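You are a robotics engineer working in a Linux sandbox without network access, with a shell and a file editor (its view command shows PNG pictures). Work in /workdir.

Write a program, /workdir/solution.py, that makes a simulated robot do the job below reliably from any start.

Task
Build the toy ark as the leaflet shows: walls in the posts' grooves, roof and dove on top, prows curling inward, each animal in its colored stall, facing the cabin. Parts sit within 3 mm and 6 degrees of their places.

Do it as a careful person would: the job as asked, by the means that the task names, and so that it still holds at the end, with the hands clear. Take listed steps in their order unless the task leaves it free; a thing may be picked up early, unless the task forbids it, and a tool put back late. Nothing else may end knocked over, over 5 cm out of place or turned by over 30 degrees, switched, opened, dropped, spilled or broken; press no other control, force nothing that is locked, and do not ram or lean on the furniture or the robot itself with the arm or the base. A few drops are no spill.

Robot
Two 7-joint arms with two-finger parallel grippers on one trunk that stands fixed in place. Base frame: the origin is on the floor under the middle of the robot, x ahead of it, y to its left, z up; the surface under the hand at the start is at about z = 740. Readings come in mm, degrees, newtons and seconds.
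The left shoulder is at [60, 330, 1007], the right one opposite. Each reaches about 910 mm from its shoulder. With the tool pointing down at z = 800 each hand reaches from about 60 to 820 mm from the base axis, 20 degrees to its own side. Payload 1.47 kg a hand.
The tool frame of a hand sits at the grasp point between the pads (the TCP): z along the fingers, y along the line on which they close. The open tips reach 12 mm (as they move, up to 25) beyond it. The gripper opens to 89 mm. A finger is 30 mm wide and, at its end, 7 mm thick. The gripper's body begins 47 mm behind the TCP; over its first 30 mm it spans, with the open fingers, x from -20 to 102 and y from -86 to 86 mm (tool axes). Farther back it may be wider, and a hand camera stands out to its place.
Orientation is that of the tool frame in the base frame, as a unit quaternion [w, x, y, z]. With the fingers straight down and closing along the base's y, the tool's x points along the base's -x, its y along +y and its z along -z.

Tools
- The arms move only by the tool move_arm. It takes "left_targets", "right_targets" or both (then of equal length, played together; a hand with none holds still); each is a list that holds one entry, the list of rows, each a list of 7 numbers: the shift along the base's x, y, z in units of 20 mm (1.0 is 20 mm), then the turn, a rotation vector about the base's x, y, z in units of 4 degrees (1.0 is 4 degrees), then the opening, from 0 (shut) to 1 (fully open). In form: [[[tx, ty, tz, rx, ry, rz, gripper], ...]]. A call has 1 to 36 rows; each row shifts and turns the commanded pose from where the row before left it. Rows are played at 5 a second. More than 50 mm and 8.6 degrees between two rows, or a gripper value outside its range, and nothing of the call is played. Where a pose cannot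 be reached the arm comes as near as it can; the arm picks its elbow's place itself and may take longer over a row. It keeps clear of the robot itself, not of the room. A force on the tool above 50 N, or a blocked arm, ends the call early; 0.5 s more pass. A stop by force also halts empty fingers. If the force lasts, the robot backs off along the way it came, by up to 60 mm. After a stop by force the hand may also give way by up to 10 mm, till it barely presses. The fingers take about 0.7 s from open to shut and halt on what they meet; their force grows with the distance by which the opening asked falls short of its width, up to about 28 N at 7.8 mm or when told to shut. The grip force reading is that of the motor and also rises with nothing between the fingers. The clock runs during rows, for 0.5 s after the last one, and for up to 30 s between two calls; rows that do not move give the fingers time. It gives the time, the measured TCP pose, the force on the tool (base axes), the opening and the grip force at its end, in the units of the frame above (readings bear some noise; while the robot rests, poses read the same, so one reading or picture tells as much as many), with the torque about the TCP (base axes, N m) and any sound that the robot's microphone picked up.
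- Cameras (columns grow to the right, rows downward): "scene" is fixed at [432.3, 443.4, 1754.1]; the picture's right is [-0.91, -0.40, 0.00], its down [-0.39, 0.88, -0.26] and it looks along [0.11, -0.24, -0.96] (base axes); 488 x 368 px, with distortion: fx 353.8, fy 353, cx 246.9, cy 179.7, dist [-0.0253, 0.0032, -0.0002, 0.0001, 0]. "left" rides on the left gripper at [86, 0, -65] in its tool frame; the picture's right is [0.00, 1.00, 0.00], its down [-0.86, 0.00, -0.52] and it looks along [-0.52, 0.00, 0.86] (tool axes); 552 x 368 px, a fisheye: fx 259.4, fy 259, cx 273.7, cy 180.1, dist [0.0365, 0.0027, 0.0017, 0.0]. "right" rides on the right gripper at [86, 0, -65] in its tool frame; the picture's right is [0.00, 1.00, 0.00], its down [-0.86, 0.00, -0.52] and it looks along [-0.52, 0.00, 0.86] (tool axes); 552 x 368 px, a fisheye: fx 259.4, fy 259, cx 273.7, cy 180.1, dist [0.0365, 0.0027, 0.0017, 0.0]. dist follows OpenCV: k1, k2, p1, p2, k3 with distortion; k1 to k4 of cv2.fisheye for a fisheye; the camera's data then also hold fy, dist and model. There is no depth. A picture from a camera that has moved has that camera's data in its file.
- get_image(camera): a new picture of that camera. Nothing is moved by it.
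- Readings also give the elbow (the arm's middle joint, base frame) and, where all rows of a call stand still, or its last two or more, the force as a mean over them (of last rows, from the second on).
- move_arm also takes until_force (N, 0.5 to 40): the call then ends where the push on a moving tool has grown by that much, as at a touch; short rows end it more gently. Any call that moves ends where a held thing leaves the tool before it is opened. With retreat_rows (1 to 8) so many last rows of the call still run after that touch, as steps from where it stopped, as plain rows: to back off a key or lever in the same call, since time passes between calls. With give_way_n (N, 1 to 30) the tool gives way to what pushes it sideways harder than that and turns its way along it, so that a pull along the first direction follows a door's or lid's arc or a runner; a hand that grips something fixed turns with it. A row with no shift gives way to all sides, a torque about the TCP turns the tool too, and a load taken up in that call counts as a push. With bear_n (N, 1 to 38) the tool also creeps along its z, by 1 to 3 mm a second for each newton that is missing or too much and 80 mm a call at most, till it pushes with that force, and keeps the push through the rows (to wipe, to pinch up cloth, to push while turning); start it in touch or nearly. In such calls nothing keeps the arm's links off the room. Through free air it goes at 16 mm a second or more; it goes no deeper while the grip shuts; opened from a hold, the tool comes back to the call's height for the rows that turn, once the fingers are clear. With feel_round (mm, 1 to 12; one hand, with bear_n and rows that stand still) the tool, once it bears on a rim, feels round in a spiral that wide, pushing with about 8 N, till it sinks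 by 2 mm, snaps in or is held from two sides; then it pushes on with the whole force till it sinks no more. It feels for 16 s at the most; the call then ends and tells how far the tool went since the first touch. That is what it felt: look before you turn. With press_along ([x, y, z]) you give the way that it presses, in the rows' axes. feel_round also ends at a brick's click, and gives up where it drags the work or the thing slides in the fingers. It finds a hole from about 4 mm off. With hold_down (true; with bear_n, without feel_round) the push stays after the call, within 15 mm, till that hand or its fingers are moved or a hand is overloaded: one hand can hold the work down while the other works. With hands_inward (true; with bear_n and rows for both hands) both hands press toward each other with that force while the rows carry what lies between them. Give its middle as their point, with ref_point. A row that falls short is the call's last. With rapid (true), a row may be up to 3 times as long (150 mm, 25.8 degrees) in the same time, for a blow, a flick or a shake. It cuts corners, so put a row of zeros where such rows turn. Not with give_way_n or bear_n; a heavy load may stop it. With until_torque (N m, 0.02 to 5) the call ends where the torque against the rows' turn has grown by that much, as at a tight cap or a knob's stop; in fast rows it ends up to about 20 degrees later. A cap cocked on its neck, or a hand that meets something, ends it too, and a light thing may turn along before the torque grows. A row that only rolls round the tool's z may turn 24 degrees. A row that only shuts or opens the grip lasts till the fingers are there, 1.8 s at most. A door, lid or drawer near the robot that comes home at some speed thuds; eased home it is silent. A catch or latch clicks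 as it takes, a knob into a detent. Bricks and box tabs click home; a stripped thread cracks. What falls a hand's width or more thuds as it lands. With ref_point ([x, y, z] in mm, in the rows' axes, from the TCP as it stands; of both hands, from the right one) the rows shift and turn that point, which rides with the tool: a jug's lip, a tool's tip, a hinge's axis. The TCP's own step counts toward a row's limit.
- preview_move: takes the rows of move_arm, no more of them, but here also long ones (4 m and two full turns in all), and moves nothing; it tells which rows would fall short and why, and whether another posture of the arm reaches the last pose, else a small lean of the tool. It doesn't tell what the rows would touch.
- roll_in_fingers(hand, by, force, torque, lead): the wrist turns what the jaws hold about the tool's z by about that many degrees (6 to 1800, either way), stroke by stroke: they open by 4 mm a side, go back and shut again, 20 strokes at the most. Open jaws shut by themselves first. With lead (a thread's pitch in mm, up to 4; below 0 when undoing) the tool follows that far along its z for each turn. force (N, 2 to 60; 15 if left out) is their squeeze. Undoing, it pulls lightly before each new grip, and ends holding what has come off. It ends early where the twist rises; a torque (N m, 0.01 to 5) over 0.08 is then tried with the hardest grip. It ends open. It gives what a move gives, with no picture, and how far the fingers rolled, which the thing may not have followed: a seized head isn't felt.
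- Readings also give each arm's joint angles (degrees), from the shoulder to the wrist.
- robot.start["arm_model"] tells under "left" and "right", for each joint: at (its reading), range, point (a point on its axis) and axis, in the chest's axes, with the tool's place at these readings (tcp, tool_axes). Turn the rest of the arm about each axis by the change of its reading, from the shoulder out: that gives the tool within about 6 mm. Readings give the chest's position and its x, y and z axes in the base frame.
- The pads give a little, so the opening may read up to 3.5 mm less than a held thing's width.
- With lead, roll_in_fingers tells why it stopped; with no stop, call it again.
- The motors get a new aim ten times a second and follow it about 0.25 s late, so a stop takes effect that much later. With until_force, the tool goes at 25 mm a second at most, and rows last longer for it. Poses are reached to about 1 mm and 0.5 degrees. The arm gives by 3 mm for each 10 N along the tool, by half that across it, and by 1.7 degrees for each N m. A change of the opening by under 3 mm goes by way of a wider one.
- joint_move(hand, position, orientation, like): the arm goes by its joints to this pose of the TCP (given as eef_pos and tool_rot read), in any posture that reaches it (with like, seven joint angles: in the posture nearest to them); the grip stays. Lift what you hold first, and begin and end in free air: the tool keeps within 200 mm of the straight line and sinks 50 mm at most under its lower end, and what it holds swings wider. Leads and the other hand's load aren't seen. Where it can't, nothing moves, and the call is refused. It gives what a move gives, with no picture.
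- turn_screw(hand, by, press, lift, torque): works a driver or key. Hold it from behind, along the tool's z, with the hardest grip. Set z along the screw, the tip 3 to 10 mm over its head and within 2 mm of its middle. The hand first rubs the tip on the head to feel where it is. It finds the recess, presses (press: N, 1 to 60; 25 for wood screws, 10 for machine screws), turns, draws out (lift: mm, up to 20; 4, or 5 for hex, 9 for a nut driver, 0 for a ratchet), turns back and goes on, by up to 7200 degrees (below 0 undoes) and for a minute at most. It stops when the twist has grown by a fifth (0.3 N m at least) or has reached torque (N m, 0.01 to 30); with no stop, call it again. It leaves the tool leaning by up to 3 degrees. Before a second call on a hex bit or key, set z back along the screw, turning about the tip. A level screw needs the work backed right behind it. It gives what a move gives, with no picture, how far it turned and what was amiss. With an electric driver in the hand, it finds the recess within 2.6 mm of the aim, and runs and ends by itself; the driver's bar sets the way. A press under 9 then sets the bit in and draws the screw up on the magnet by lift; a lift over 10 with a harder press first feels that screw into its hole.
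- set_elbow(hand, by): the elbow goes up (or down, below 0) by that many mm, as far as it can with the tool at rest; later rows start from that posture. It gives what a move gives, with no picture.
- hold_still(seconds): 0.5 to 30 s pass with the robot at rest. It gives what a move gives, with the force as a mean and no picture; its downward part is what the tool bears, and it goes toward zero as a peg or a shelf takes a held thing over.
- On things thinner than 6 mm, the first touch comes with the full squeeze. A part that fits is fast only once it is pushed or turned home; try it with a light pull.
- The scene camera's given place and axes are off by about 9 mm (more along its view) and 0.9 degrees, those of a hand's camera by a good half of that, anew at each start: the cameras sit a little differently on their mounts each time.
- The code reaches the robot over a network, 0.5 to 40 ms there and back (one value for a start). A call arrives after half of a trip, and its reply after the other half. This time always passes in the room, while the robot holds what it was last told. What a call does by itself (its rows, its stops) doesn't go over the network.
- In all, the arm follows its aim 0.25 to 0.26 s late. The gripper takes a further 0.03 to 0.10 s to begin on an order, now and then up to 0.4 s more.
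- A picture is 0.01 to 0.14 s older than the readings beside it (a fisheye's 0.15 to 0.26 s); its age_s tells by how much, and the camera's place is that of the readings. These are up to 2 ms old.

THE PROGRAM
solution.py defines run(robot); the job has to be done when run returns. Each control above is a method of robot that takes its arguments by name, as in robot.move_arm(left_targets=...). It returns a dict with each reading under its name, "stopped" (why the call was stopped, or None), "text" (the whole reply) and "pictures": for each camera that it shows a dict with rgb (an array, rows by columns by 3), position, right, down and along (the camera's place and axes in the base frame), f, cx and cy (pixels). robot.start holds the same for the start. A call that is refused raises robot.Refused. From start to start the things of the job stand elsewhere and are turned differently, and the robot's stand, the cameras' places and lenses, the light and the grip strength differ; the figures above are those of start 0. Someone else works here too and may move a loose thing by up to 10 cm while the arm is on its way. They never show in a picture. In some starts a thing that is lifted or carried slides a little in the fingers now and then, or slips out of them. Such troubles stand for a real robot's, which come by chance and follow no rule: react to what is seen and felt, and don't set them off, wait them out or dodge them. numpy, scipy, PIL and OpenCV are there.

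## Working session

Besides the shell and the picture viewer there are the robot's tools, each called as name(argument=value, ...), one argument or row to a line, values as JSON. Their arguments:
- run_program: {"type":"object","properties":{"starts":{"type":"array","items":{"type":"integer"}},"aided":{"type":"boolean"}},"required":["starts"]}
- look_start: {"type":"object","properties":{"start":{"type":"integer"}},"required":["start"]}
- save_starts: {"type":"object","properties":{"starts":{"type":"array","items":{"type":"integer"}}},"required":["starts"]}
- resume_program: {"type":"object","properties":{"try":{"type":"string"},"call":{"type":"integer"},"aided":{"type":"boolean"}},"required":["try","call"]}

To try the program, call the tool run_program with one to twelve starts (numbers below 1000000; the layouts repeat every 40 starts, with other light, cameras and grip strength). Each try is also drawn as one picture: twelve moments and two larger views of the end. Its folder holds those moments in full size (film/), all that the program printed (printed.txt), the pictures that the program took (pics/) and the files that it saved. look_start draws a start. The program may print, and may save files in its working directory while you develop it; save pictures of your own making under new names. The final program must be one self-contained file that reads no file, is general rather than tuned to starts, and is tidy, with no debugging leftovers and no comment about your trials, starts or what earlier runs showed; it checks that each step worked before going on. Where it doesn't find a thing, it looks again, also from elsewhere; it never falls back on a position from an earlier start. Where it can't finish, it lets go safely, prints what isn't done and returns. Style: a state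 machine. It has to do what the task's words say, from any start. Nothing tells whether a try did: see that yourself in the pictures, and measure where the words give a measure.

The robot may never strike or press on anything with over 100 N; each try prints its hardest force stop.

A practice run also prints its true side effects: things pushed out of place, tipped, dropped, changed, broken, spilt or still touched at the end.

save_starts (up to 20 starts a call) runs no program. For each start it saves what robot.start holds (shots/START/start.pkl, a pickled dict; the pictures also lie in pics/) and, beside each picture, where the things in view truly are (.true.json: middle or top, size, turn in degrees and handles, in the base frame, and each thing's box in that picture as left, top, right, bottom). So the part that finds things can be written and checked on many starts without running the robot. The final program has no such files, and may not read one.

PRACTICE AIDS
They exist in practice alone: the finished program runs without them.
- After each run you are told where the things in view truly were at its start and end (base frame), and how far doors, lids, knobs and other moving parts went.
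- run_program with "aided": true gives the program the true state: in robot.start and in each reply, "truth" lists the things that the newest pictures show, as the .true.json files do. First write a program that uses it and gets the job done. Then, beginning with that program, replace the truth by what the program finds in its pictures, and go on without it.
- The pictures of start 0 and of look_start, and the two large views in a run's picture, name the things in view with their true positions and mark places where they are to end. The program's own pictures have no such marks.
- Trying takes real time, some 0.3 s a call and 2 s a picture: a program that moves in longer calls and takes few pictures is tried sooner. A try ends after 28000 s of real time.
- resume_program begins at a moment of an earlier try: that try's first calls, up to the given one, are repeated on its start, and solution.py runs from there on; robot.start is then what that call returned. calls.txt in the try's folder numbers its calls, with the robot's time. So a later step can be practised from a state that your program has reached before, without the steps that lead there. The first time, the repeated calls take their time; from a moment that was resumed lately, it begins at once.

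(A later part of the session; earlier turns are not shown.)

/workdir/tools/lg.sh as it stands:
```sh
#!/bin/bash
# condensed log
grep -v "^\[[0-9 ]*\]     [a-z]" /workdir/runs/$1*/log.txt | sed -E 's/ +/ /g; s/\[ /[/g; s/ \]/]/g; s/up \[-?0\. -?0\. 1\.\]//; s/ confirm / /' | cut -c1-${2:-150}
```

View /workdir/runs/022_start9/film.png

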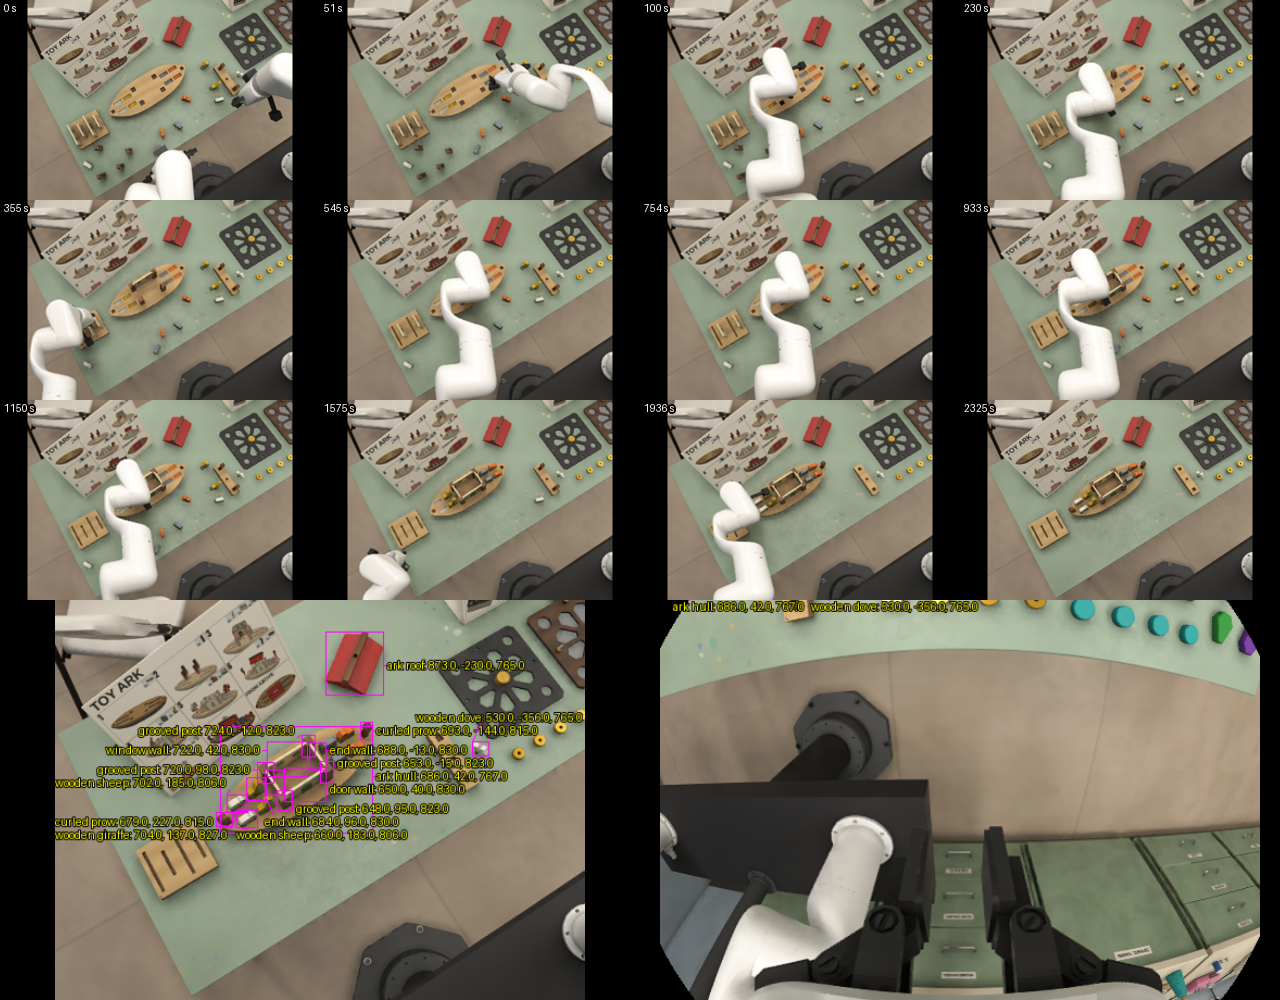

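```bash
cd /workdir; for d in runs/022_*; do echo $d $(stat -c %y $d/s0000_survey.pkl | cut -c12-19) $(stat -c %y $d/log.txt | cut -c12-19) $(ls $d/v*.pkl | wc -l) $(tail -1 $d/log.txt | cut -c1-100); done; du -sh runs; df -h . | tail -1; tools/lg.sh 022_start26 135 | grep -v -E "approach .* True|picked|align hull True 1.[789]|release .* True 1.[5-9]|inspect" | sed -n '16,120p'
```

```text
runs/022_start2 23:33:51 01:00:07 492 [1682 2283] END ['post', 'post', 'post', 'post', 'window wall', 'door wall', 'end wall', 'end wall',
runs/022_start26 23:33:51 00:23:43 93 [658 1141] END [] cpu 71
runs/022_start5 23:33:49 00:58:45 492 [1682 2257] END ['post', 'post', 'post', 'post', 'window wall', 'door wall', 'end wall', 'end wall',
runs/022_start9 23:33:45 01:20:10 160 [1424 2325] END ['door wall', 'end wall', 'prow', 'roof', 'dove'] cpu 119
1.4G	runs
/dev/vda        252G  2.9G   79G   4% /
[145 237] glide True [0.06 0.76 -1.17 0.26 -0.12 0.09] [-0.3 0.6 1.6]
[146 239] rub 1.0 [0.43 0.41 -10.18 0.24 0.22 0.12] [0. -0.6 0.2]
[147 241] glide True [0.27 0.15 -14.26 0.35 0.22 0.12] [0. -0.5 1.]
[147 241] seated at [0.27 0.15 -0.26 0.35 0.22 0.12] F [0. -0.5 1.]
[151 246] ===== left post [478.4 391.2 739.9] yaw -5.9  cost 1.6 lean 12 12 -> [725. 89. 780.] tool [-2. -0. 76.]
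[166 272] inhand 0.82 116 [-2.21 0. 1.89 0.08 1.04 -0.01] px 0.6 TRUE [0.1 -0.1 0.2] yaw -0 tilt 0
[170 277] glide False [-0.13 -0.39 -6.31 0.1 0.26 0.02] [0. 0. -0.5]
[171 279] glide True [0.17 -0.52 -13.81 -0. 0.02 0.01] [0.2 -0.5 -0.5]
[171 279] seated at [0.17 -0.52 0.19 -0. 0.02 0.01] F [0.2 -0.5 -0.5]
[175 284] ===== left window wall [675. 421.6 745.9] yaw 0.3  cost 0.8 lean 0 0 -> [648. 41. 794.] tool [-0. -0. 58.]
[190 313] inhand 0.88 64 [-0.26 0. 0.35 0.07 -0.43 -0.02] px 0.4 TRUE [-0.2 -0.5 -0.] yaw -0 tilt 0
[194 318] glide False [0.69 -0.23 -5.36 0.09 0.05 -0.23] [0.5 -0.1 0.3]
[195 323] glide True [0.9 0.7 -71.36 -0.38 -0.3 -0.23] [0.2 -0.4 0.7]
[195 323] seated at [0.9 0.69 0.64 -0.38 -0.3 -0.23] F [0.2 -0.4 0.7]
[199 328] ===== left door wall [675.1 345.7 746.1] yaw 0.1  cost 4.7 lean 36 36 -> [720. 34. 794.] tool [-9. -0. 72.]
[210 347] REFUSED joint_move it found no way there; nothing moved
[215 358] inhand 0.89 38 [-0.08 0.02 -0.2 -0. -1.04 0.07] px 1.3 TRUE [0.2 0.3 0.2] yaw -0 tilt 1
[219 362] glide False [1.42 0.46 -2.52 0.02 -0.2 -0.13] [0.5 -0.3 -0.7]
[220 367] glide True [0.32 0.42 -71.43 -0.11 -0.13 0.] [0. 0. 0.]
[220 367] seated at [0.32 0.42 0.57 -0.11 -0.13 0.] F [0. 0. 0.]
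[224 373] release door wall True 1.47 [0.07 0.04 0. -0.19 -0.5 -0.02] TRUE [0.7 0.1 0.6] yaw -0 tilt 0
[224 373] ===== left end wall [674.9 383.9 746.] yaw 0.1  cost 1.1 lean 0 0 -> [690. 93. 794.] tool [-0. -0. 58.]
[239 401] inhand 0.80 61 [0.36 0.01 -0.22 0. -1.08 0.01] px 0.8 TRUE [-0.1 0.2 0.4] yaw 0 tilt 1
[243 406] glide False [0.1 0.39 -3.99 -0.13 0.08 0.06] [0.3 0. -0.2]
[244 411] glide True [-0.63 0.51 -71.69 -0.13 0.08 0.06] [0.5 -0.1 0.2]
[244 411] seated at [-0.62 0.52 0.31 -0.13 0.08 0.06] F [0.5 -0.1 0.2]
[248 416] ===== left end wall [675.4 307.5 746.] yaw 0.1 up [-0. 0.01 1.] cost 1.8 lean 12 12 -> [679. -17. 794.] tool [3. -0. 70.]
[263 442] inhand 0.78 69 [0.6 -0. 0.38 -0. 0.34 0.03] px 1.6 TRUE [0.4 0. -0.2] yaw -0 tilt 0
[267 447] glide False [-0.12 -0.4 -3.1 0.11 0.01 0.26] [-0.2 0. -0.3]
[268 452] glide True [-0.65 -0.05 -72.1 0.11 0.01 0.26] [0.9 1.1 0.8]
[268 452] seated at [-0.65 -0.05 -0.1 0.11 0.01 0.26] F [0.9 1.1 0.8]
[272 458] ===== left elephant [476.8 -74.7 739.9] yaw 50.5  cost 0.8 lean 0 0 -> [673. 135. 787.] tool [-6. -0. 44.]
[287 486] inhand 0.78 86 [-0.92 0.02 0.88 -0.05 -1.73 0.03] px 1.3 
[291 492] glide False [-0.82 -0.23 -5.87 -0.07 -0.25 -0.24] [0.2 0.2 -0.7]
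[291 492] seated at [-0.82 -0.23 0.63 -0.07 -0.25 -0.24] F [0.2 0.2 -0.7]
[295 498] release elephant True 1.48 [-0.51 0.15 -0.01 0.3 -0.22 -0.2] 
[295 498] ===== left elephant [575. 303.4 739.9] yaw -86.5  cost 0.9 lean 0 0 -> [715. 131. 787.] tool [-6. -0. 44.]
[310 524] align hull True 1.67 [-0.07 0.06 0. 0. 0. -0.08] TRUE [0.1 0.5 0.1] yaw -0 tilt 0
[310 524] inhand 0.69 85 [-1.72 0.01 1.11 -0.04 1.08 0.01] px 0.6 
[314 530] glide True [-0.64 1.59 -0.37 0. -0.24 0.] [0.7 -0.5 0.]
[315 533] rub 1.0 [-1.17 1.27 -5.28 -0.08 -0.17 0.] [-1. -0.6 -0.2]
[316 534] glide True [-1.12 1.34 -7.07 0. -0.24 0.] [-0.4 0.2 0.5]
[316 534] seated at [-1.12 1.34 -0.57 0. -0.24 0.] F [-0.4 0.2 0.5]
[320 539] release elephant True 1.45 [-0.45 1.31 -0.01 -0.31 -1.26 -0.47] 
[320 539] ===== right giraffe [490.8 124.9 739.9] yaw -48.3  cost 1.2 lean 0 0 -> [653. -56. 787.] tool [-11. -0. 48.]
[336 573] inhand 0.74 116 [-1.9 0.06 1.75 0.02 1.02 0.09] px 0.9 
[340 578] glide True [0.49 0.08 -1.56 0.23 0.36 0.42] [-0.4 -0.5 -0.6]
[341 581] rub 1.0 [0.79 -0.58 -7.13 -0.09 0.18 0.42] [-0.1 -1.2 0.2]
[341 581] seated at [0.79 -0.58 -0.63 -0.09 0.18 0.42] F [-0.1 -1.2 0.2]
[345 586] release giraffe True -9.00 [-0. 0. 0. -0. -0. -0.] 
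[345 586] ===== right giraffe [540.7 -44.2 739.9] yaw 123.4  cost 1.8 lean 12 12 -> [696. -60. 787.] tool [-8. -0. 63.]
[360 611] align hull True -9.00 [-0. 0. 0. -0. -0. -0.] TRUE [-0. 0. 0.1] yaw -0 tilt 0
[360 611] inhand 0.74 102 [-1.66 0.01 1.54 0.06 0.1 0.02] px 0.6 TRUE [0.5 -0.5 0.4] yaw -0 tilt 0
[364 617] glide False [-0.15 0.22 -6.01 -0.15 0.09 -0.36] [0.4 1.3 0.]
[364 617] seated at [-0.15 0.22 0.49 -0.15 0.09 -0.36] F [0.4 1.3 0.]
[368 622] ===== left lion [462.9 230.4 739.9] yaw -48.9  cost 0.9 lean 0 0 -> [679. 183. 787.] tool [-6. -0. 42.]
[384 653] align hull True 1.68 [-0.56 0.19 0. -0. 0. 0.05] TRUE [0.2 0.6 0.1] yaw -0 tilt 0
[384 653] inhand 0.76 94 [0.13 0. -1.03 -0.01 0.41 0.01] px 1.0 
[388 659] glide True [0.75 0.43 -0.77 -0.16 -0.28 0.21] [-0.3 0.9 0.7]
[389 662] rub 1.0 [0.93 0.66 -6.37 -0.16 -0.28 0.29] [0.5 -0.3 0.2]
[389 662] seated at [0.93 0.66 0.13 -0.16 -0.28 0.29] F [0.5 -0.3 0.2]
[393 667] ===== left lion [508.5 -209.2 739.9] yaw -75.4  cost 1.2 lean 0 0 -> [720. 179. 787.] tool [-6. -0. 42.]
[408 692] align hull True 1.68 [0.43 0.25 0. 0. 0. -0.29] TRUE [0.4 0.1 0.1] yaw 0 tilt 0
[408 692] inhand 0.70 96 [-0.65 -0. -1.01 -0.03 1.81 0.02] px 1.0 
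[412 698] glide False [0.58 -0.55 -2.6 -0.09 -0.09 0.01] [0.7 -2.6 -0.3]
[413 699] glide True [0.7 -1.08 -7.09 -0.01 -0.16 0.1] [0.9 -0.3 1.1]
[413 699] seated at [0.7 -1.08 -0.59 -0.01 -0.16 0.1] F [0.9 -0.3 1.1]
[417 704] release lion True 1.49 [0.46 0.25 0.02 0.89 0.22 0.42] 
[417 704] ===== right sheep [475.8 -366.4 739.9] yaw -57.6  cost 1.0 lean 0 0 -> [648. -103. 787.] tool [-6. -0. 41.]
[433 736] align hull True 1.64 [-0.3 -0.36 -0. 0. -0. 0.31] TRUE [0.1 0.5 0.1] yaw -0 tilt 0
[433 736] inhand 0.73 83 [-0.41 0.04 0.17 -0.06 -1.39 0.02] px 1.6 TRUE [0.1 0.4 -0.4] yaw 0 tilt 0
[437 743] glide True [1.21 -0.58 -0.89 0.01 -0.06 0.03] [-0.4 -0.7 -0.8]
[438 745] rub 1.0 [0.93 -0.98 -5.7 0.17 0.11 0.03] [-0.1 0. 0.8]
[438 745] seated at [0.94 -0.98 0.8 0.17 0.11 0.03] F [-0.1 0. 0.8]
[442 750] ===== left sheep [805.2 315.7 739.9] yaw -145.0  cost 7.5 lean 12 12 -> [470. 0. 740.] STOP tool [9. -0. 38.]
[458 788] inhand 0.85 86 [-0.37 0.02 0.99 -0.01 -2.36 0.01] px 1.1 TRUE [1.3 0.1 -0.1] yaw 0 tilt 0
[462 794] glide True [0.16 -0.62 0.16 0.11 0.35 -0.01] [0.4 -0.5 0.8]
[462 794] seated at [0.16 -0.62 0.16 0.11 0.35 -0.01] F [0.4 -0.5 0.8]
[466 799] release sheep True 1.49 [1.24 -0.26 -0. 0. 0. 0.63] TRUE [0.1 0.3 0.1] yaw -1 tilt 0
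[466 799] ===== right sheep [471.2 -0.3 739.9] yaw 0.6  cost 1.0 lean 0 0 -> [691. -108. 787.] tool [-6. -0. 41.]
[482 833] align hull True -9.00 [0. 0. 0. -0. 0. 0.] TRUE [0.1 0.5 0.1] yaw -0 tilt 0
[482 833] inhand 0.75 79 [-0.51 0.04 -0.17 -0.04 -0.84 -0.] px 1.8 TRUE [-0.1 0. 0.2] yaw -0 tilt 0
[486 840] glide True [-0.03 0.34 -1.88 0.17 -0.1 0.19] [0.8 0.3 -0.4]
[487 842] rub 1.0 [0.05 0.55 -6.98 0.17 -0.1 0.19] [-0.3 0.4 2.5]
[487 842] seated at [0.05 0.55 -0.48 0.17 -0.1 0.19] F [-0.3 0.4 2.5]
[491 847] ===== left prow [487.3 -295.3 745.8] yaw -90.4  cost 2.3 lean 24 24 -> [704. 219. 780.] tool [1. -0. 60.]
[507 879] align hull True -9.00 [0. 0. 0. -0. 0. 0.] TRUE [0.1 0.5 0.1] yaw -0 tilt 0
[507 879] inhand 0.77 52 [-1.32 0.03 0.69 -0.02 -0.65 0.] px 1.2 TRUE [0.4 0.6 0.4] yaw -0 tilt 1
[511 884] glide True [0. 0.03 -0.85 0.18 0.33 -0.06] [0.6 0.6 1.3]
[512 887] rub 1.0 [0.36 0.15 -7.95 0.09 0.07 0.] [1. 2.3 0.3]
[513 888] glide True [-0. 0.84 -13.85 0.1 0.25 -0.08] [1.1 1.5 0.6]
[513 888] seated at [0. 0.84 0.15 0.1 0.25 -0.08] F [1.1 1.5 0.6]
[517 894] ===== right prow [603.2 -294.9 745.9] yaw -90.4  cost 1.0 lean 0 0 -> [666. -144. 780.] tool [7. -0. 56.]
[533 922] align hull True -9.00 [0. 0. 0. -0. 0. 0.] TRUE [0.1 0.5 0.1] yaw -0 tilt 0
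[533 922] inhand 0.73 90 [0.54 0.03 -0.15 0. -1.34 0.02] px 0.8 TRUE [-0.5 0.1 -0.2] yaw -0 tilt 0
[537 927] glide True [0.49 2.58 0.22 0.07 -0.07 0.03] [0.4 0.1 0.7]
[538 930] rub 1.0 [1.06 1.59 -0.25 -0.43 0.23 0.03] [0.5 0. 1.4]
[539 932] rub 1.6 [0.57 1.95 -5.43 -0.44 0.39 0.03] [0.4 1.4 -0.4]
[540 934] glide True [0.41 2.18 -13.75 -0.27 0.24 0.03] [-1. 0. 1.1]
[540 934] seated at [0.41 2.18 0.25 -0.27 0.24 0.03] F [-1. 0. 1.1]
[544 939] ===== right roof [830.7 -304.4 739.9] yaw -74.2  cost 2.0 lean 30 PULL tool [-40. 23. 67.]
[550 950] state drag
[555 959] state search
[565 972] search cpu 1 missing []
[565 972] ===== right roof [804. -314.1 739.9] yaw 129.9  cost 3.9 lean 12 12 -> [685. 38. 856.] tool [45. 0. 65.]
```

```bash
cd /workdir && ls -la . src tools dev runs && wc -l src/* && cat tools/build.py tools/sub.py tools/lg.sh dev/hook.py
```

```text
.:
total 132
drwxr-xr-x 10 agent agent  4096 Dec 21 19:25 .
drwxr-xr-x 22 root  root   4096 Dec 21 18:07 ..
drwxr-xr-x  2 agent agent  4096 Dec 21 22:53 dev
drwxr-xr-x  2 agent agent  4096 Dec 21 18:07 pics
drwxr-xr-x 39 agent agent  4096 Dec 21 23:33 runs
drwxr-xr-x 42 agent agent  4096 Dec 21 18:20 shots
-rw-r--r--  1 agent agent 93888 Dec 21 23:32 solution.py
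drwxr-xr-x  2 agent agent  4096 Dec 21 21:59 src
drwxr-xr-x  3 agent agent  4096 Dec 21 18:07 start0
drwxr-xr-x  2 agent agent  4096 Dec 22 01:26 tools
drwxr-xr-x  2 agent agent  4096 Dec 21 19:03 view

dev:
total 1568
drwxr-xr-x  2 agent agent    4096 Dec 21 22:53 .
drwxr-xr-x 10 agent agent    4096 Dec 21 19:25 ..
-rw-r--r--  1 agent agent    3188 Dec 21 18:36 ba.py
-rw-r--r--  1 agent agent    1762 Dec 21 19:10 base.py
-rw-r--r--  1 agent agent    3413 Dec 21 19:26 cal.pkl
-rw-r--r--  1 agent agent    2552 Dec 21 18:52 cam.py
-rw-r--r--  1 agent agent 1149066 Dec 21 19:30 colours.pkl
-rw-r--r--  1 agent agent    4456 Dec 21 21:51 dry.py
-rw-r--r--  1 agent agent     535 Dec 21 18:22 e1.py
-rw-r--r--  1 agent agent    2691 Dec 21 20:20 e10.py
-rw-r--r--  1 agent agent    1333 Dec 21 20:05 e11.py
-rw-r--r--  1 agent agent    1335 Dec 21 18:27 e2.py
-rw-r--r--  1 agent agent     704 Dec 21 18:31 e3.py
-rw-r--r--  1 agent agent    3215 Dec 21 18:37 e4.py
-rw-r--r--  1 agent agent     679 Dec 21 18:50 e5.py
-rw-r--r--  1 agent agent    2885 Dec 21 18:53 e6.py
-rw-r--r--  1 agent agent    2668 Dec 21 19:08 e7.py
-rw-r--r--  1 agent agent    2425 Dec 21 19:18 e8.py
-rw-r--r--  1 agent agent    2139 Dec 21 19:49 e9.py
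-rw-r--r--  1 agent agent    6600 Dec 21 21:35 h.py
-rw-r--r--  1 agent agent    8001 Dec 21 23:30 hook.py
-rw-r--r--  1 agent agent    2853 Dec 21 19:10 kin.py
-rw-r--r--  1 agent agent    7149 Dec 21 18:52 lib.py
-rw-r--r--  1 agent agent    1705 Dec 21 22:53 r.py
-rw-r--r--  1 agent agent    4344 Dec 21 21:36 scene0.pkl
-rw-r--r--  1 agent agent    4180 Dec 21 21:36 scene1.pkl
-rw-r--r--  1 agent agent    4344 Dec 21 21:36 scene11.pkl
-rw-r--r--  1 agent agent    4344 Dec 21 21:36 scene22.pkl
-rw-r--r--  1 agent agent    4006 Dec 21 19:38 scene26.pkl
-rw-r--r--  1 agent agent    4344 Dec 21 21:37 scene3.pkl
-rw-r--r--  1 agent agent    4344 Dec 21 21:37 scene30.pkl
-rw-r--r--  1 agent agent    4344 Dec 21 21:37 scene32.pkl
-rw-r--r--  1 agent agent    4339 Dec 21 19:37 scene35.pkl
-rw-r--r--  1 agent agent    4344 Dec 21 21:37 scene7.pkl
-rw-r--r--  1 agent agent     736 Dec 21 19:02 side.py
-rw-r--r--  1 agent agent   30873 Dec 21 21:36 top0.pkl
-rw-r--r--  1 agent agent   30873 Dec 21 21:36 top1.pkl
-rw-r--r--  1 agent agent   30873 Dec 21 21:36 top11.pkl
-rw-r--r--  1 agent agent   30873 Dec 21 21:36 top22.pkl
-rw-r--r--  1 agent agent   30873 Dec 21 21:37 top3.pkl
-rw-r--r--  1 agent agent   30873 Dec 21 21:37 top30.pkl
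-rw-r--r--  1 agent agent   30873 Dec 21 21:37 top32.pkl
-rw-r--r--  1 agent agent   30873 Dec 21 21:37 top7.pkl

runs:
total 236
drwxr-xr-x 39 agent agent  4096 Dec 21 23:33 .
drwxr-xr-x 10 agent agent  4096 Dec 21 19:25 ..
drwxr-xr-x  3 agent agent  4096 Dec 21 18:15 002_start1
drwxr-xr-x  4 agent agent  4096 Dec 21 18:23 004_start0
drwxr-xr-x  4 agent agent  4096 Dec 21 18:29 005_start0
drwxr-xr-x  4 agent agent  4096 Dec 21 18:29 005_start1
drwxr-xr-x  4 agent agent  4096 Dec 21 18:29 005_start2
drwxr-xr-x  4 agent agent  4096 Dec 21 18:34 006_start26
drwxr-xr-x  4 agent agent  4096 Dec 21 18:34 006_start35
drwxr-xr-x  4 agent agent  4096 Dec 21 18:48 007_start26
drwxr-xr-x  4 agent agent  4096 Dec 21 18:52 008_start26
drwxr-xr-x  4 agent agent  4096 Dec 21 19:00 009_start26
drwxr-xr-x  4 agent agent  4096 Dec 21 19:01 009_start35
drwxr-xr-x  4 agent agent  4096 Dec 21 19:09 010_start17
drwxr-xr-x  4 agent agent  4096 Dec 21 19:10 010_start26
drwxr-xr-x  4 agent agent  4096 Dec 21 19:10 010_start35
drwxr-xr-x  4 agent agent  4096 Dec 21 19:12 011_start17
drwxr-xr-x  4 agent agent  4096 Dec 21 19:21 012_start0
drwxr-xr-x  4 agent agent  4096 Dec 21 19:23 012_start1
drwxr-xr-x  4 agent agent  4096 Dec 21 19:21 012_start11
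drwxr-xr-x  4 agent agent  4096 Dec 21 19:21 012_start22
drwxr-xr-x  4 agent agent  4096 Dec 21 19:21 012_start3
drwxr-xr-x  4 agent agent  4096 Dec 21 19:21 012_start30
drwxr-xr-x  4 agent agent  4096 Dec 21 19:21 012_start32
drwxr-xr-x  4 agent agent  4096 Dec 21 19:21 012_start7
drwxr-xr-x  4 agent agent  4096 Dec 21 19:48 013_start35
drwxr-xr-x  4 agent agent  4096 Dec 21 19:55 014_start26
drwxr-xr-x  4 agent agent  4096 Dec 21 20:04 015_start26
drwxr-xr-x  4 agent agent  4096 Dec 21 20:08 016_start26
drwxr-xr-x  4 agent agent  4096 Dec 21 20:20 017_start26
drwxr-xr-x  4 agent agent  4096 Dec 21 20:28 018_start26
drwxr-xr-x  4 agent agent 12288 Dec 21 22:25 019_start26
drwxr-xr-x  4 agent agent 12288 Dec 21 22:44 019_start35
drwxr-xr-x  3 agent agent  4096 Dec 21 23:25 020_start26
drwxr-xr-x  3 agent agent  4096 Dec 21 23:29 021_start26
drwxr-xr-x  4 agent agent 20480 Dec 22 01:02 022_start2
drwxr-xr-x  4 agent agent 12288 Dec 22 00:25 022_start26
drwxr-xr-x  4 agent agent 20480 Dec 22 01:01 022_start5
drwxr-xr-x  4 agent agent 20480 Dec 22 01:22 022_start9

src:
total 108
drwxr-xr-x  2 agent agent  4096 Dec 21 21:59 .
drwxr-xr-x 10 agent agent  4096 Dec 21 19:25 ..
-rw-r--r--  1 agent agent 10694 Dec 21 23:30 a_geometry.py
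-rw-r--r--  1 agent agent  7701 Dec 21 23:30 b_models.py
-rw-r--r--  1 agent agent 17368 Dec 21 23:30 c_vision.py
-rw-r--r--  1 agent agent 13734 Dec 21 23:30 d_scene.py
-rw-r--r--  1 agent agent  8996 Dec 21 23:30 e_arm.py
-rw-r--r--  1 agent agent 12807 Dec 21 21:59 f_plan.py
-rw-r--r--  1 agent agent 14495 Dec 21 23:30 g_build.py

tools:
total 36
drwxr-xr-x  2 agent agent 4096 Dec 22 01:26 .
drwxr-xr-x 10 agent agent 4096 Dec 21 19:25 ..
-rw-r--r--  1 agent agent  467 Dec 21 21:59 build.py
-rw-r--r--  1 agent agent  856 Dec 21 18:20 layouts.py
-rwxr-xr-x  1 agent agent  193 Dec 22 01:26 lg.sh
-rw-r--r--  1 agent agent  679 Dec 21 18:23 mont.py
-rw-r--r--  1 agent agent  237 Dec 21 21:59 sub.py
-rw-r--r--  1 agent agent  736 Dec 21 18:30 topdown.py
-rw-r--r--  1 agent agent  263 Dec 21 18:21 up.py
  240 src/a_geometry.py
  133 src/b_models.py
  355 src/c_vision.py
  252 src/d_scene.py
  170 src/e_arm.py
  234 src/f_plan.py
  308 src/g_build.py
 1692 total
import sys,glob
src=''.join(open(f).read().rstrip('\n')+'\n\n' for f in sorted(glob.glob('/workdir/src/*.py'))).rstrip('\n')+'\n'
if sys.argv[1:2]!=['final']:
    src='import os\nos.environ["OMP_NUM_THREADS"]=os.environ["OPENBLAS_NUM_THREADS"]="1"\n'+src+open('/workdir/dev/hook.py').read()+'\nDEV={}\n'+(sys.argv[1] if len(sys.argv)>1 else '')+'\n'
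compile(src,'solution.py','exec'); open('/workdir/solution.py','w').write(src); print(len(src.splitlines()),'lines')
def sub(fn,a,b):
    fn='/workdir/src/'+[f for f in __import__('os').listdir('/workdir/src') if f.startswith(fn)][0] if len(fn)==1 else fn
    s=open(fn).read(); assert s.count(a)==1,(fn,a,s.count(a)); open(fn,'w').write(s.replace(a,b))
#!/bin/bash
# condensed log
grep -v "^\[[0-9 ]*\]     [a-z]" /workdir/runs/$1*/log.txt | sed -E 's/ +/ /g; s/\[ /[/g; s/ \]/]/g; s/up \[-?0\. -?0\. 1\.\]//; s/ confirm / /' | cut -c1-${2:-150}

# ================================================================== dev hook
import os, pickle, time, sys, traceback
np.set_printoptions(precision=2, suppress=True, linewidth=200)
_LOG = open('log.txt', 'w', buffering=1)
_CLOCK = [0, 0]
def log(*a): print(f'[{_CLOCK[1]} {_CLOCK[0]:.0f}]', *a, file=_LOG)
def desc(t):
    T = t.pose
    return f"{t.name} lost" if T is None else f"{t.name} {T[:3,3].round(1)} yaw {heading(T[:3,0]):.1f} up {T[:3,2]}"
def dpose(A, B):
    D = inverse(A) @ B; return np.r_[D[:3, 3], twist(np.eye(4), D)]
NAMES = {'ark hull': 'hull', 'grooved post': 'post', 'ark roof': 'roof', 'curled prow': 'prow'}
def truedev(t):
    c = [x for x in _B[0].robot.truth or [] if NAMES.get(x['name'], x['name'].replace('wooden ', '')) == t.name]
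    if not c or t.pose is None: return ''
    x = min(c, key=lambda x: length(x['centre'] - t.middle)); d = x['centre'] - t.middle
    return f"TRUE {d.round(1)} yaw {(x['yaw']-heading(t.pose[:3,0])+180)%360-180:.0f} tilt {x['tilt']}" if length(d) < 120 else ''
class Spy:
    def __init__(s, r): s.r = r; s.start = r.start; s.Refused = r.Refused; s.truth = None
    def __getattr__(s, n):
        f = getattr(s.r, n)
        def g(**k):
            try: o = f(**k)
            except s.Refused as e: log('REFUSED', n, e); raise
            _CLOCK[1] += 1; _CLOCK[0] = o.get('clock', _CLOCK[0])
            if n == 'get_image': s.truth = o.get('truth')
            if o.get('stopped') and not k.get('until_force'): log('STOP', n, o['stopped'])
            t = o.get('text', '')
            for line in t.splitlines():
                if any(w in line for w in ('sound', 'reach', 'short', 'left the', 'slip')): log('TEXT', n, line[:200])
            return o
        return g
_look = Arm.look
def look(self):
    v = _look(self); v.call = _CLOCK[1]; v.side = self.side; v.width = self.width
    pickle.dump(dict(rgb=cv2.imencode('.png', v.rgb)[1], f=v.focal, c=v.centre, lens=v.lens, tool=v.tool, w=self.width, side=self.side, state=_STATE[0], truth=self.robot.truth, snap=snapshot(_B[0])), open(f'v{v.call:04d}.pkl', 'wb'))
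    return v
Arm.look = look
_STATE, _B = [''], [None]
def _ref(b, x): return None if x is None else ('arm', b.arms.index(x)) if isinstance(x, Arm) else ('thing', b.scene.things.index(x))
def _place(b, p): return p and (p.offset, _ref(b, p.anchor), p.depth, p.cost)
def snapshot(b):
    S, m = b.scene, b.move
    return dict(things=[(t.offset, _ref(b, t.anchor), t.job and JOBS.index(t.job), t.play, t.last_seen, t.model.name) for t in S.things], table=S.table,
                arms=[(a.aim, a.opening, a.camera.mount, a.pose, a.width) for a in b.arms], move=m and (m.cost, _ref(b, m.thing), _ref(b, m.arm), tuple(m.grasp), _place(b, m.place), m.pull),
                origin=_place(b, b.origin), moves={JOBS.index(j): n for j, n in b.moves.items()}, sought=[_ref(b, t) for t in b.sought],
                plain={k: v for k, v in vars(b).items() if isinstance(v, (int, float, str))})
def restore(b, s):
    S = b.scene
    get = lambda r: None if r is None else (b.arms if r[0] == 'arm' else S.things)[r[1]]
    place = lambda p: p and Place(p[0], get(p[1]), p[2], p[3])
    for t, (o, a, j, play, last, mn) in zip(S.things, s['things']):
        t.offset, t.anchor, t.job, t.play, t.last_seen, t.model = o, get(a), None if j is None else JOBS[j], play, last, MODELS[mn]
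    S.table = s['table']
    for a, (aim, op, mount, pose, w) in zip(b.arms, s['arms']): a.aim, a.opening, a.camera.mount, a.pose, a.width = aim, op, mount, pose, w
    m = s['move']; b.move = m and Move(m[0], get(m[1]), get(m[2]), Grasp(*m[3]), place(m[4]), m[5]); b.origin = place(s['origin'])
    b.moves = Counter({JOBS[j]: n for j, n in s['moves'].items()}); b.sought = [get(r) for r in s['sought']]; vars(b).update(s['plain'])
_step = Builder.step
def step(self, state):
    name = _STATE[0] = state.__name__; t = time.process_time(); m = self.move
    pickle.dump((name, snapshot(self)), open(f's{_CLOCK[1]:04d}_{name}.pkl', 'wb'))
    if name == 'approach':
        lean = lambda P: round(np.degrees(np.arccos(-(P @ m.grasp.tool)[2, 2].clip(-1, 1))))
        log('=====', m.arm.side, desc(m.thing), f'cost {m.cost:.1f} lean {lean(m.thing.pose)}', 'PULL' if m.place is None else f'{lean(m.place.pose)} -> {m.place.pose[:3,3].round(0)} {"STOP" if m.place.cost else ""}', 'tool', m.grasp.tool[:3, 3].round(0))
    elif name not in ('choose', 'pick', 'transport', 'align', 'insert', 'release'): log('state', name)
    if name == 'release':
        log('  seated at', dpose(m.place.pose, m.thing.pose), 'F', m.arm.force)
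    nxt = _step(self, state)
    if nxt == self.recover: log('SETBACK in', name, _TROUBLE[0])
    if name in ('survey', 'search') or not os.path.exists('static.pkl'):
        pickle.dump(dict(ev=[a.camera.evidence for a in self.arms], top=self.scene.tabletop, bare=self.scene.bare, start={k: v for k, v in self.robot.start.items() if k != 'pictures'}), open('static.pkl', 'wb'))
        log(name, f'cpu {time.process_time()-t:.0f}', 'missing', [x.name for x in self.scene.missing()])
    if name == 'survey':
        for x in self.scene.known(): log('   ', desc(x), f'{getattr(x,"merit",0):.2f}')
        log([dpose(NOMINAL_MOUNT, a.camera.mount) for a in self.arms])
    if name == 'pick' and m.thing.anchor: log('  picked w', m.arm.width, 'dev', dpose(m.grasp.tool, inverse(m.thing.offset)))
    if DEV.get('until') and DEV['until'](self, nxt): return None
    return nxt
Builder.step = step
_TROUBLE = ['']
def print(*a, _p=print, **k):
    if 'file' not in k: _TROUBLE[0] = ' '.join(map(str, a))
    _p(*a, **k)
_judge, _confirm = Scene.judge, Scene.confirm
def judge(self, *a, **k):
    r = _judge(self, *a, **k); self.lastmerit = r[0]; return r
def confirm(self, thing, views, *a, **k):
    p = thing.pose; self.lastmerit = -9; r = _confirm(self, thing, views, *a, **k)
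    log('  confirm', _STATE[0], thing.name, r, f'{self.lastmerit:.2f}', dpose(p, thing.pose), truedev(thing)); return r
Scene.judge, Scene.confirm = judge, confirm
_refine = refine
def refine(thing, views, others, spread, frame=None, spans=FINE):
    p = thing.pose; r = _refine(thing, views, others, spread, frame, spans)
    if frame is not None: log('  inhand', f'{r[0]:.2f} {r[1]}', dpose(np.eye(4), inverse(frame) @ thing.pose @ inverse(p) @ frame), 'px %.1f' % length(views[0].project(carry(p, thing.model.cloud)) - views[0].project(carry(thing.pose, thing.model.cloud))).mean(), truedev(Thing(thing.name, p)))
    return r
def _traced(name):
    f = getattr(Arm, name)
    def g(self, *a, **k):
        r = f(self, *a, **k); b = _B[0]
        if _STATE[0] == 'insert' and (name == 'rub' or r or len(a) > 1 and a[1] in (1.5, 3)):
            m = b.move; log('     ', name, a[0] if name == 'rub' else r, dpose(shift(m.place.depth * Z) @ m.place.pose, m.thing.pose), self.force)
        return r
    setattr(Arm, name, g)
_traced('rub'); _traced('glide')
def run(robot):
    spy = Spy(robot); state = 'survey'
    if DEV.get('resume'):
        folder, call = DEV['resume']; folder = '/workdir/runs/' + folder
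        st = pickle.load(open(folder + '/static.pkl', 'rb')); spy.start = {**st['start'], **{k: v for k, v in robot.start.items() if k.startswith(('left_', 'right_'))}}
    b = _B[0] = Builder(spy)
    if DEV.get('resume'):
        fn = max((f for f in os.listdir(folder) if f.startswith(f's{call:04d}_{DEV.get("state","")}')), key=lambda f: os.path.getmtime(folder + '/' + f))
        state, snap = pickle.load(open(folder + '/' + fn, 'rb')); restore(b, snap); _CLOCK[1] = call
        for a, e in zip(b.arms, st['ev']): a.camera.evidence = e
        b.scene.tabletop, b.scene.bare = st['top'], st['bare']
    state = getattr(b, state)
    try:
        if DEV.get('first'): DEV['first'](b)
        while state: state = b.step(state)
        if DEV.get('last'): DEV['last'](b)
    except Exception:
        log(traceback.format_exc()); raise
    log('END', [j.name for j in b.scene.open_jobs()], f'cpu {time.process_time():.0f}')
```

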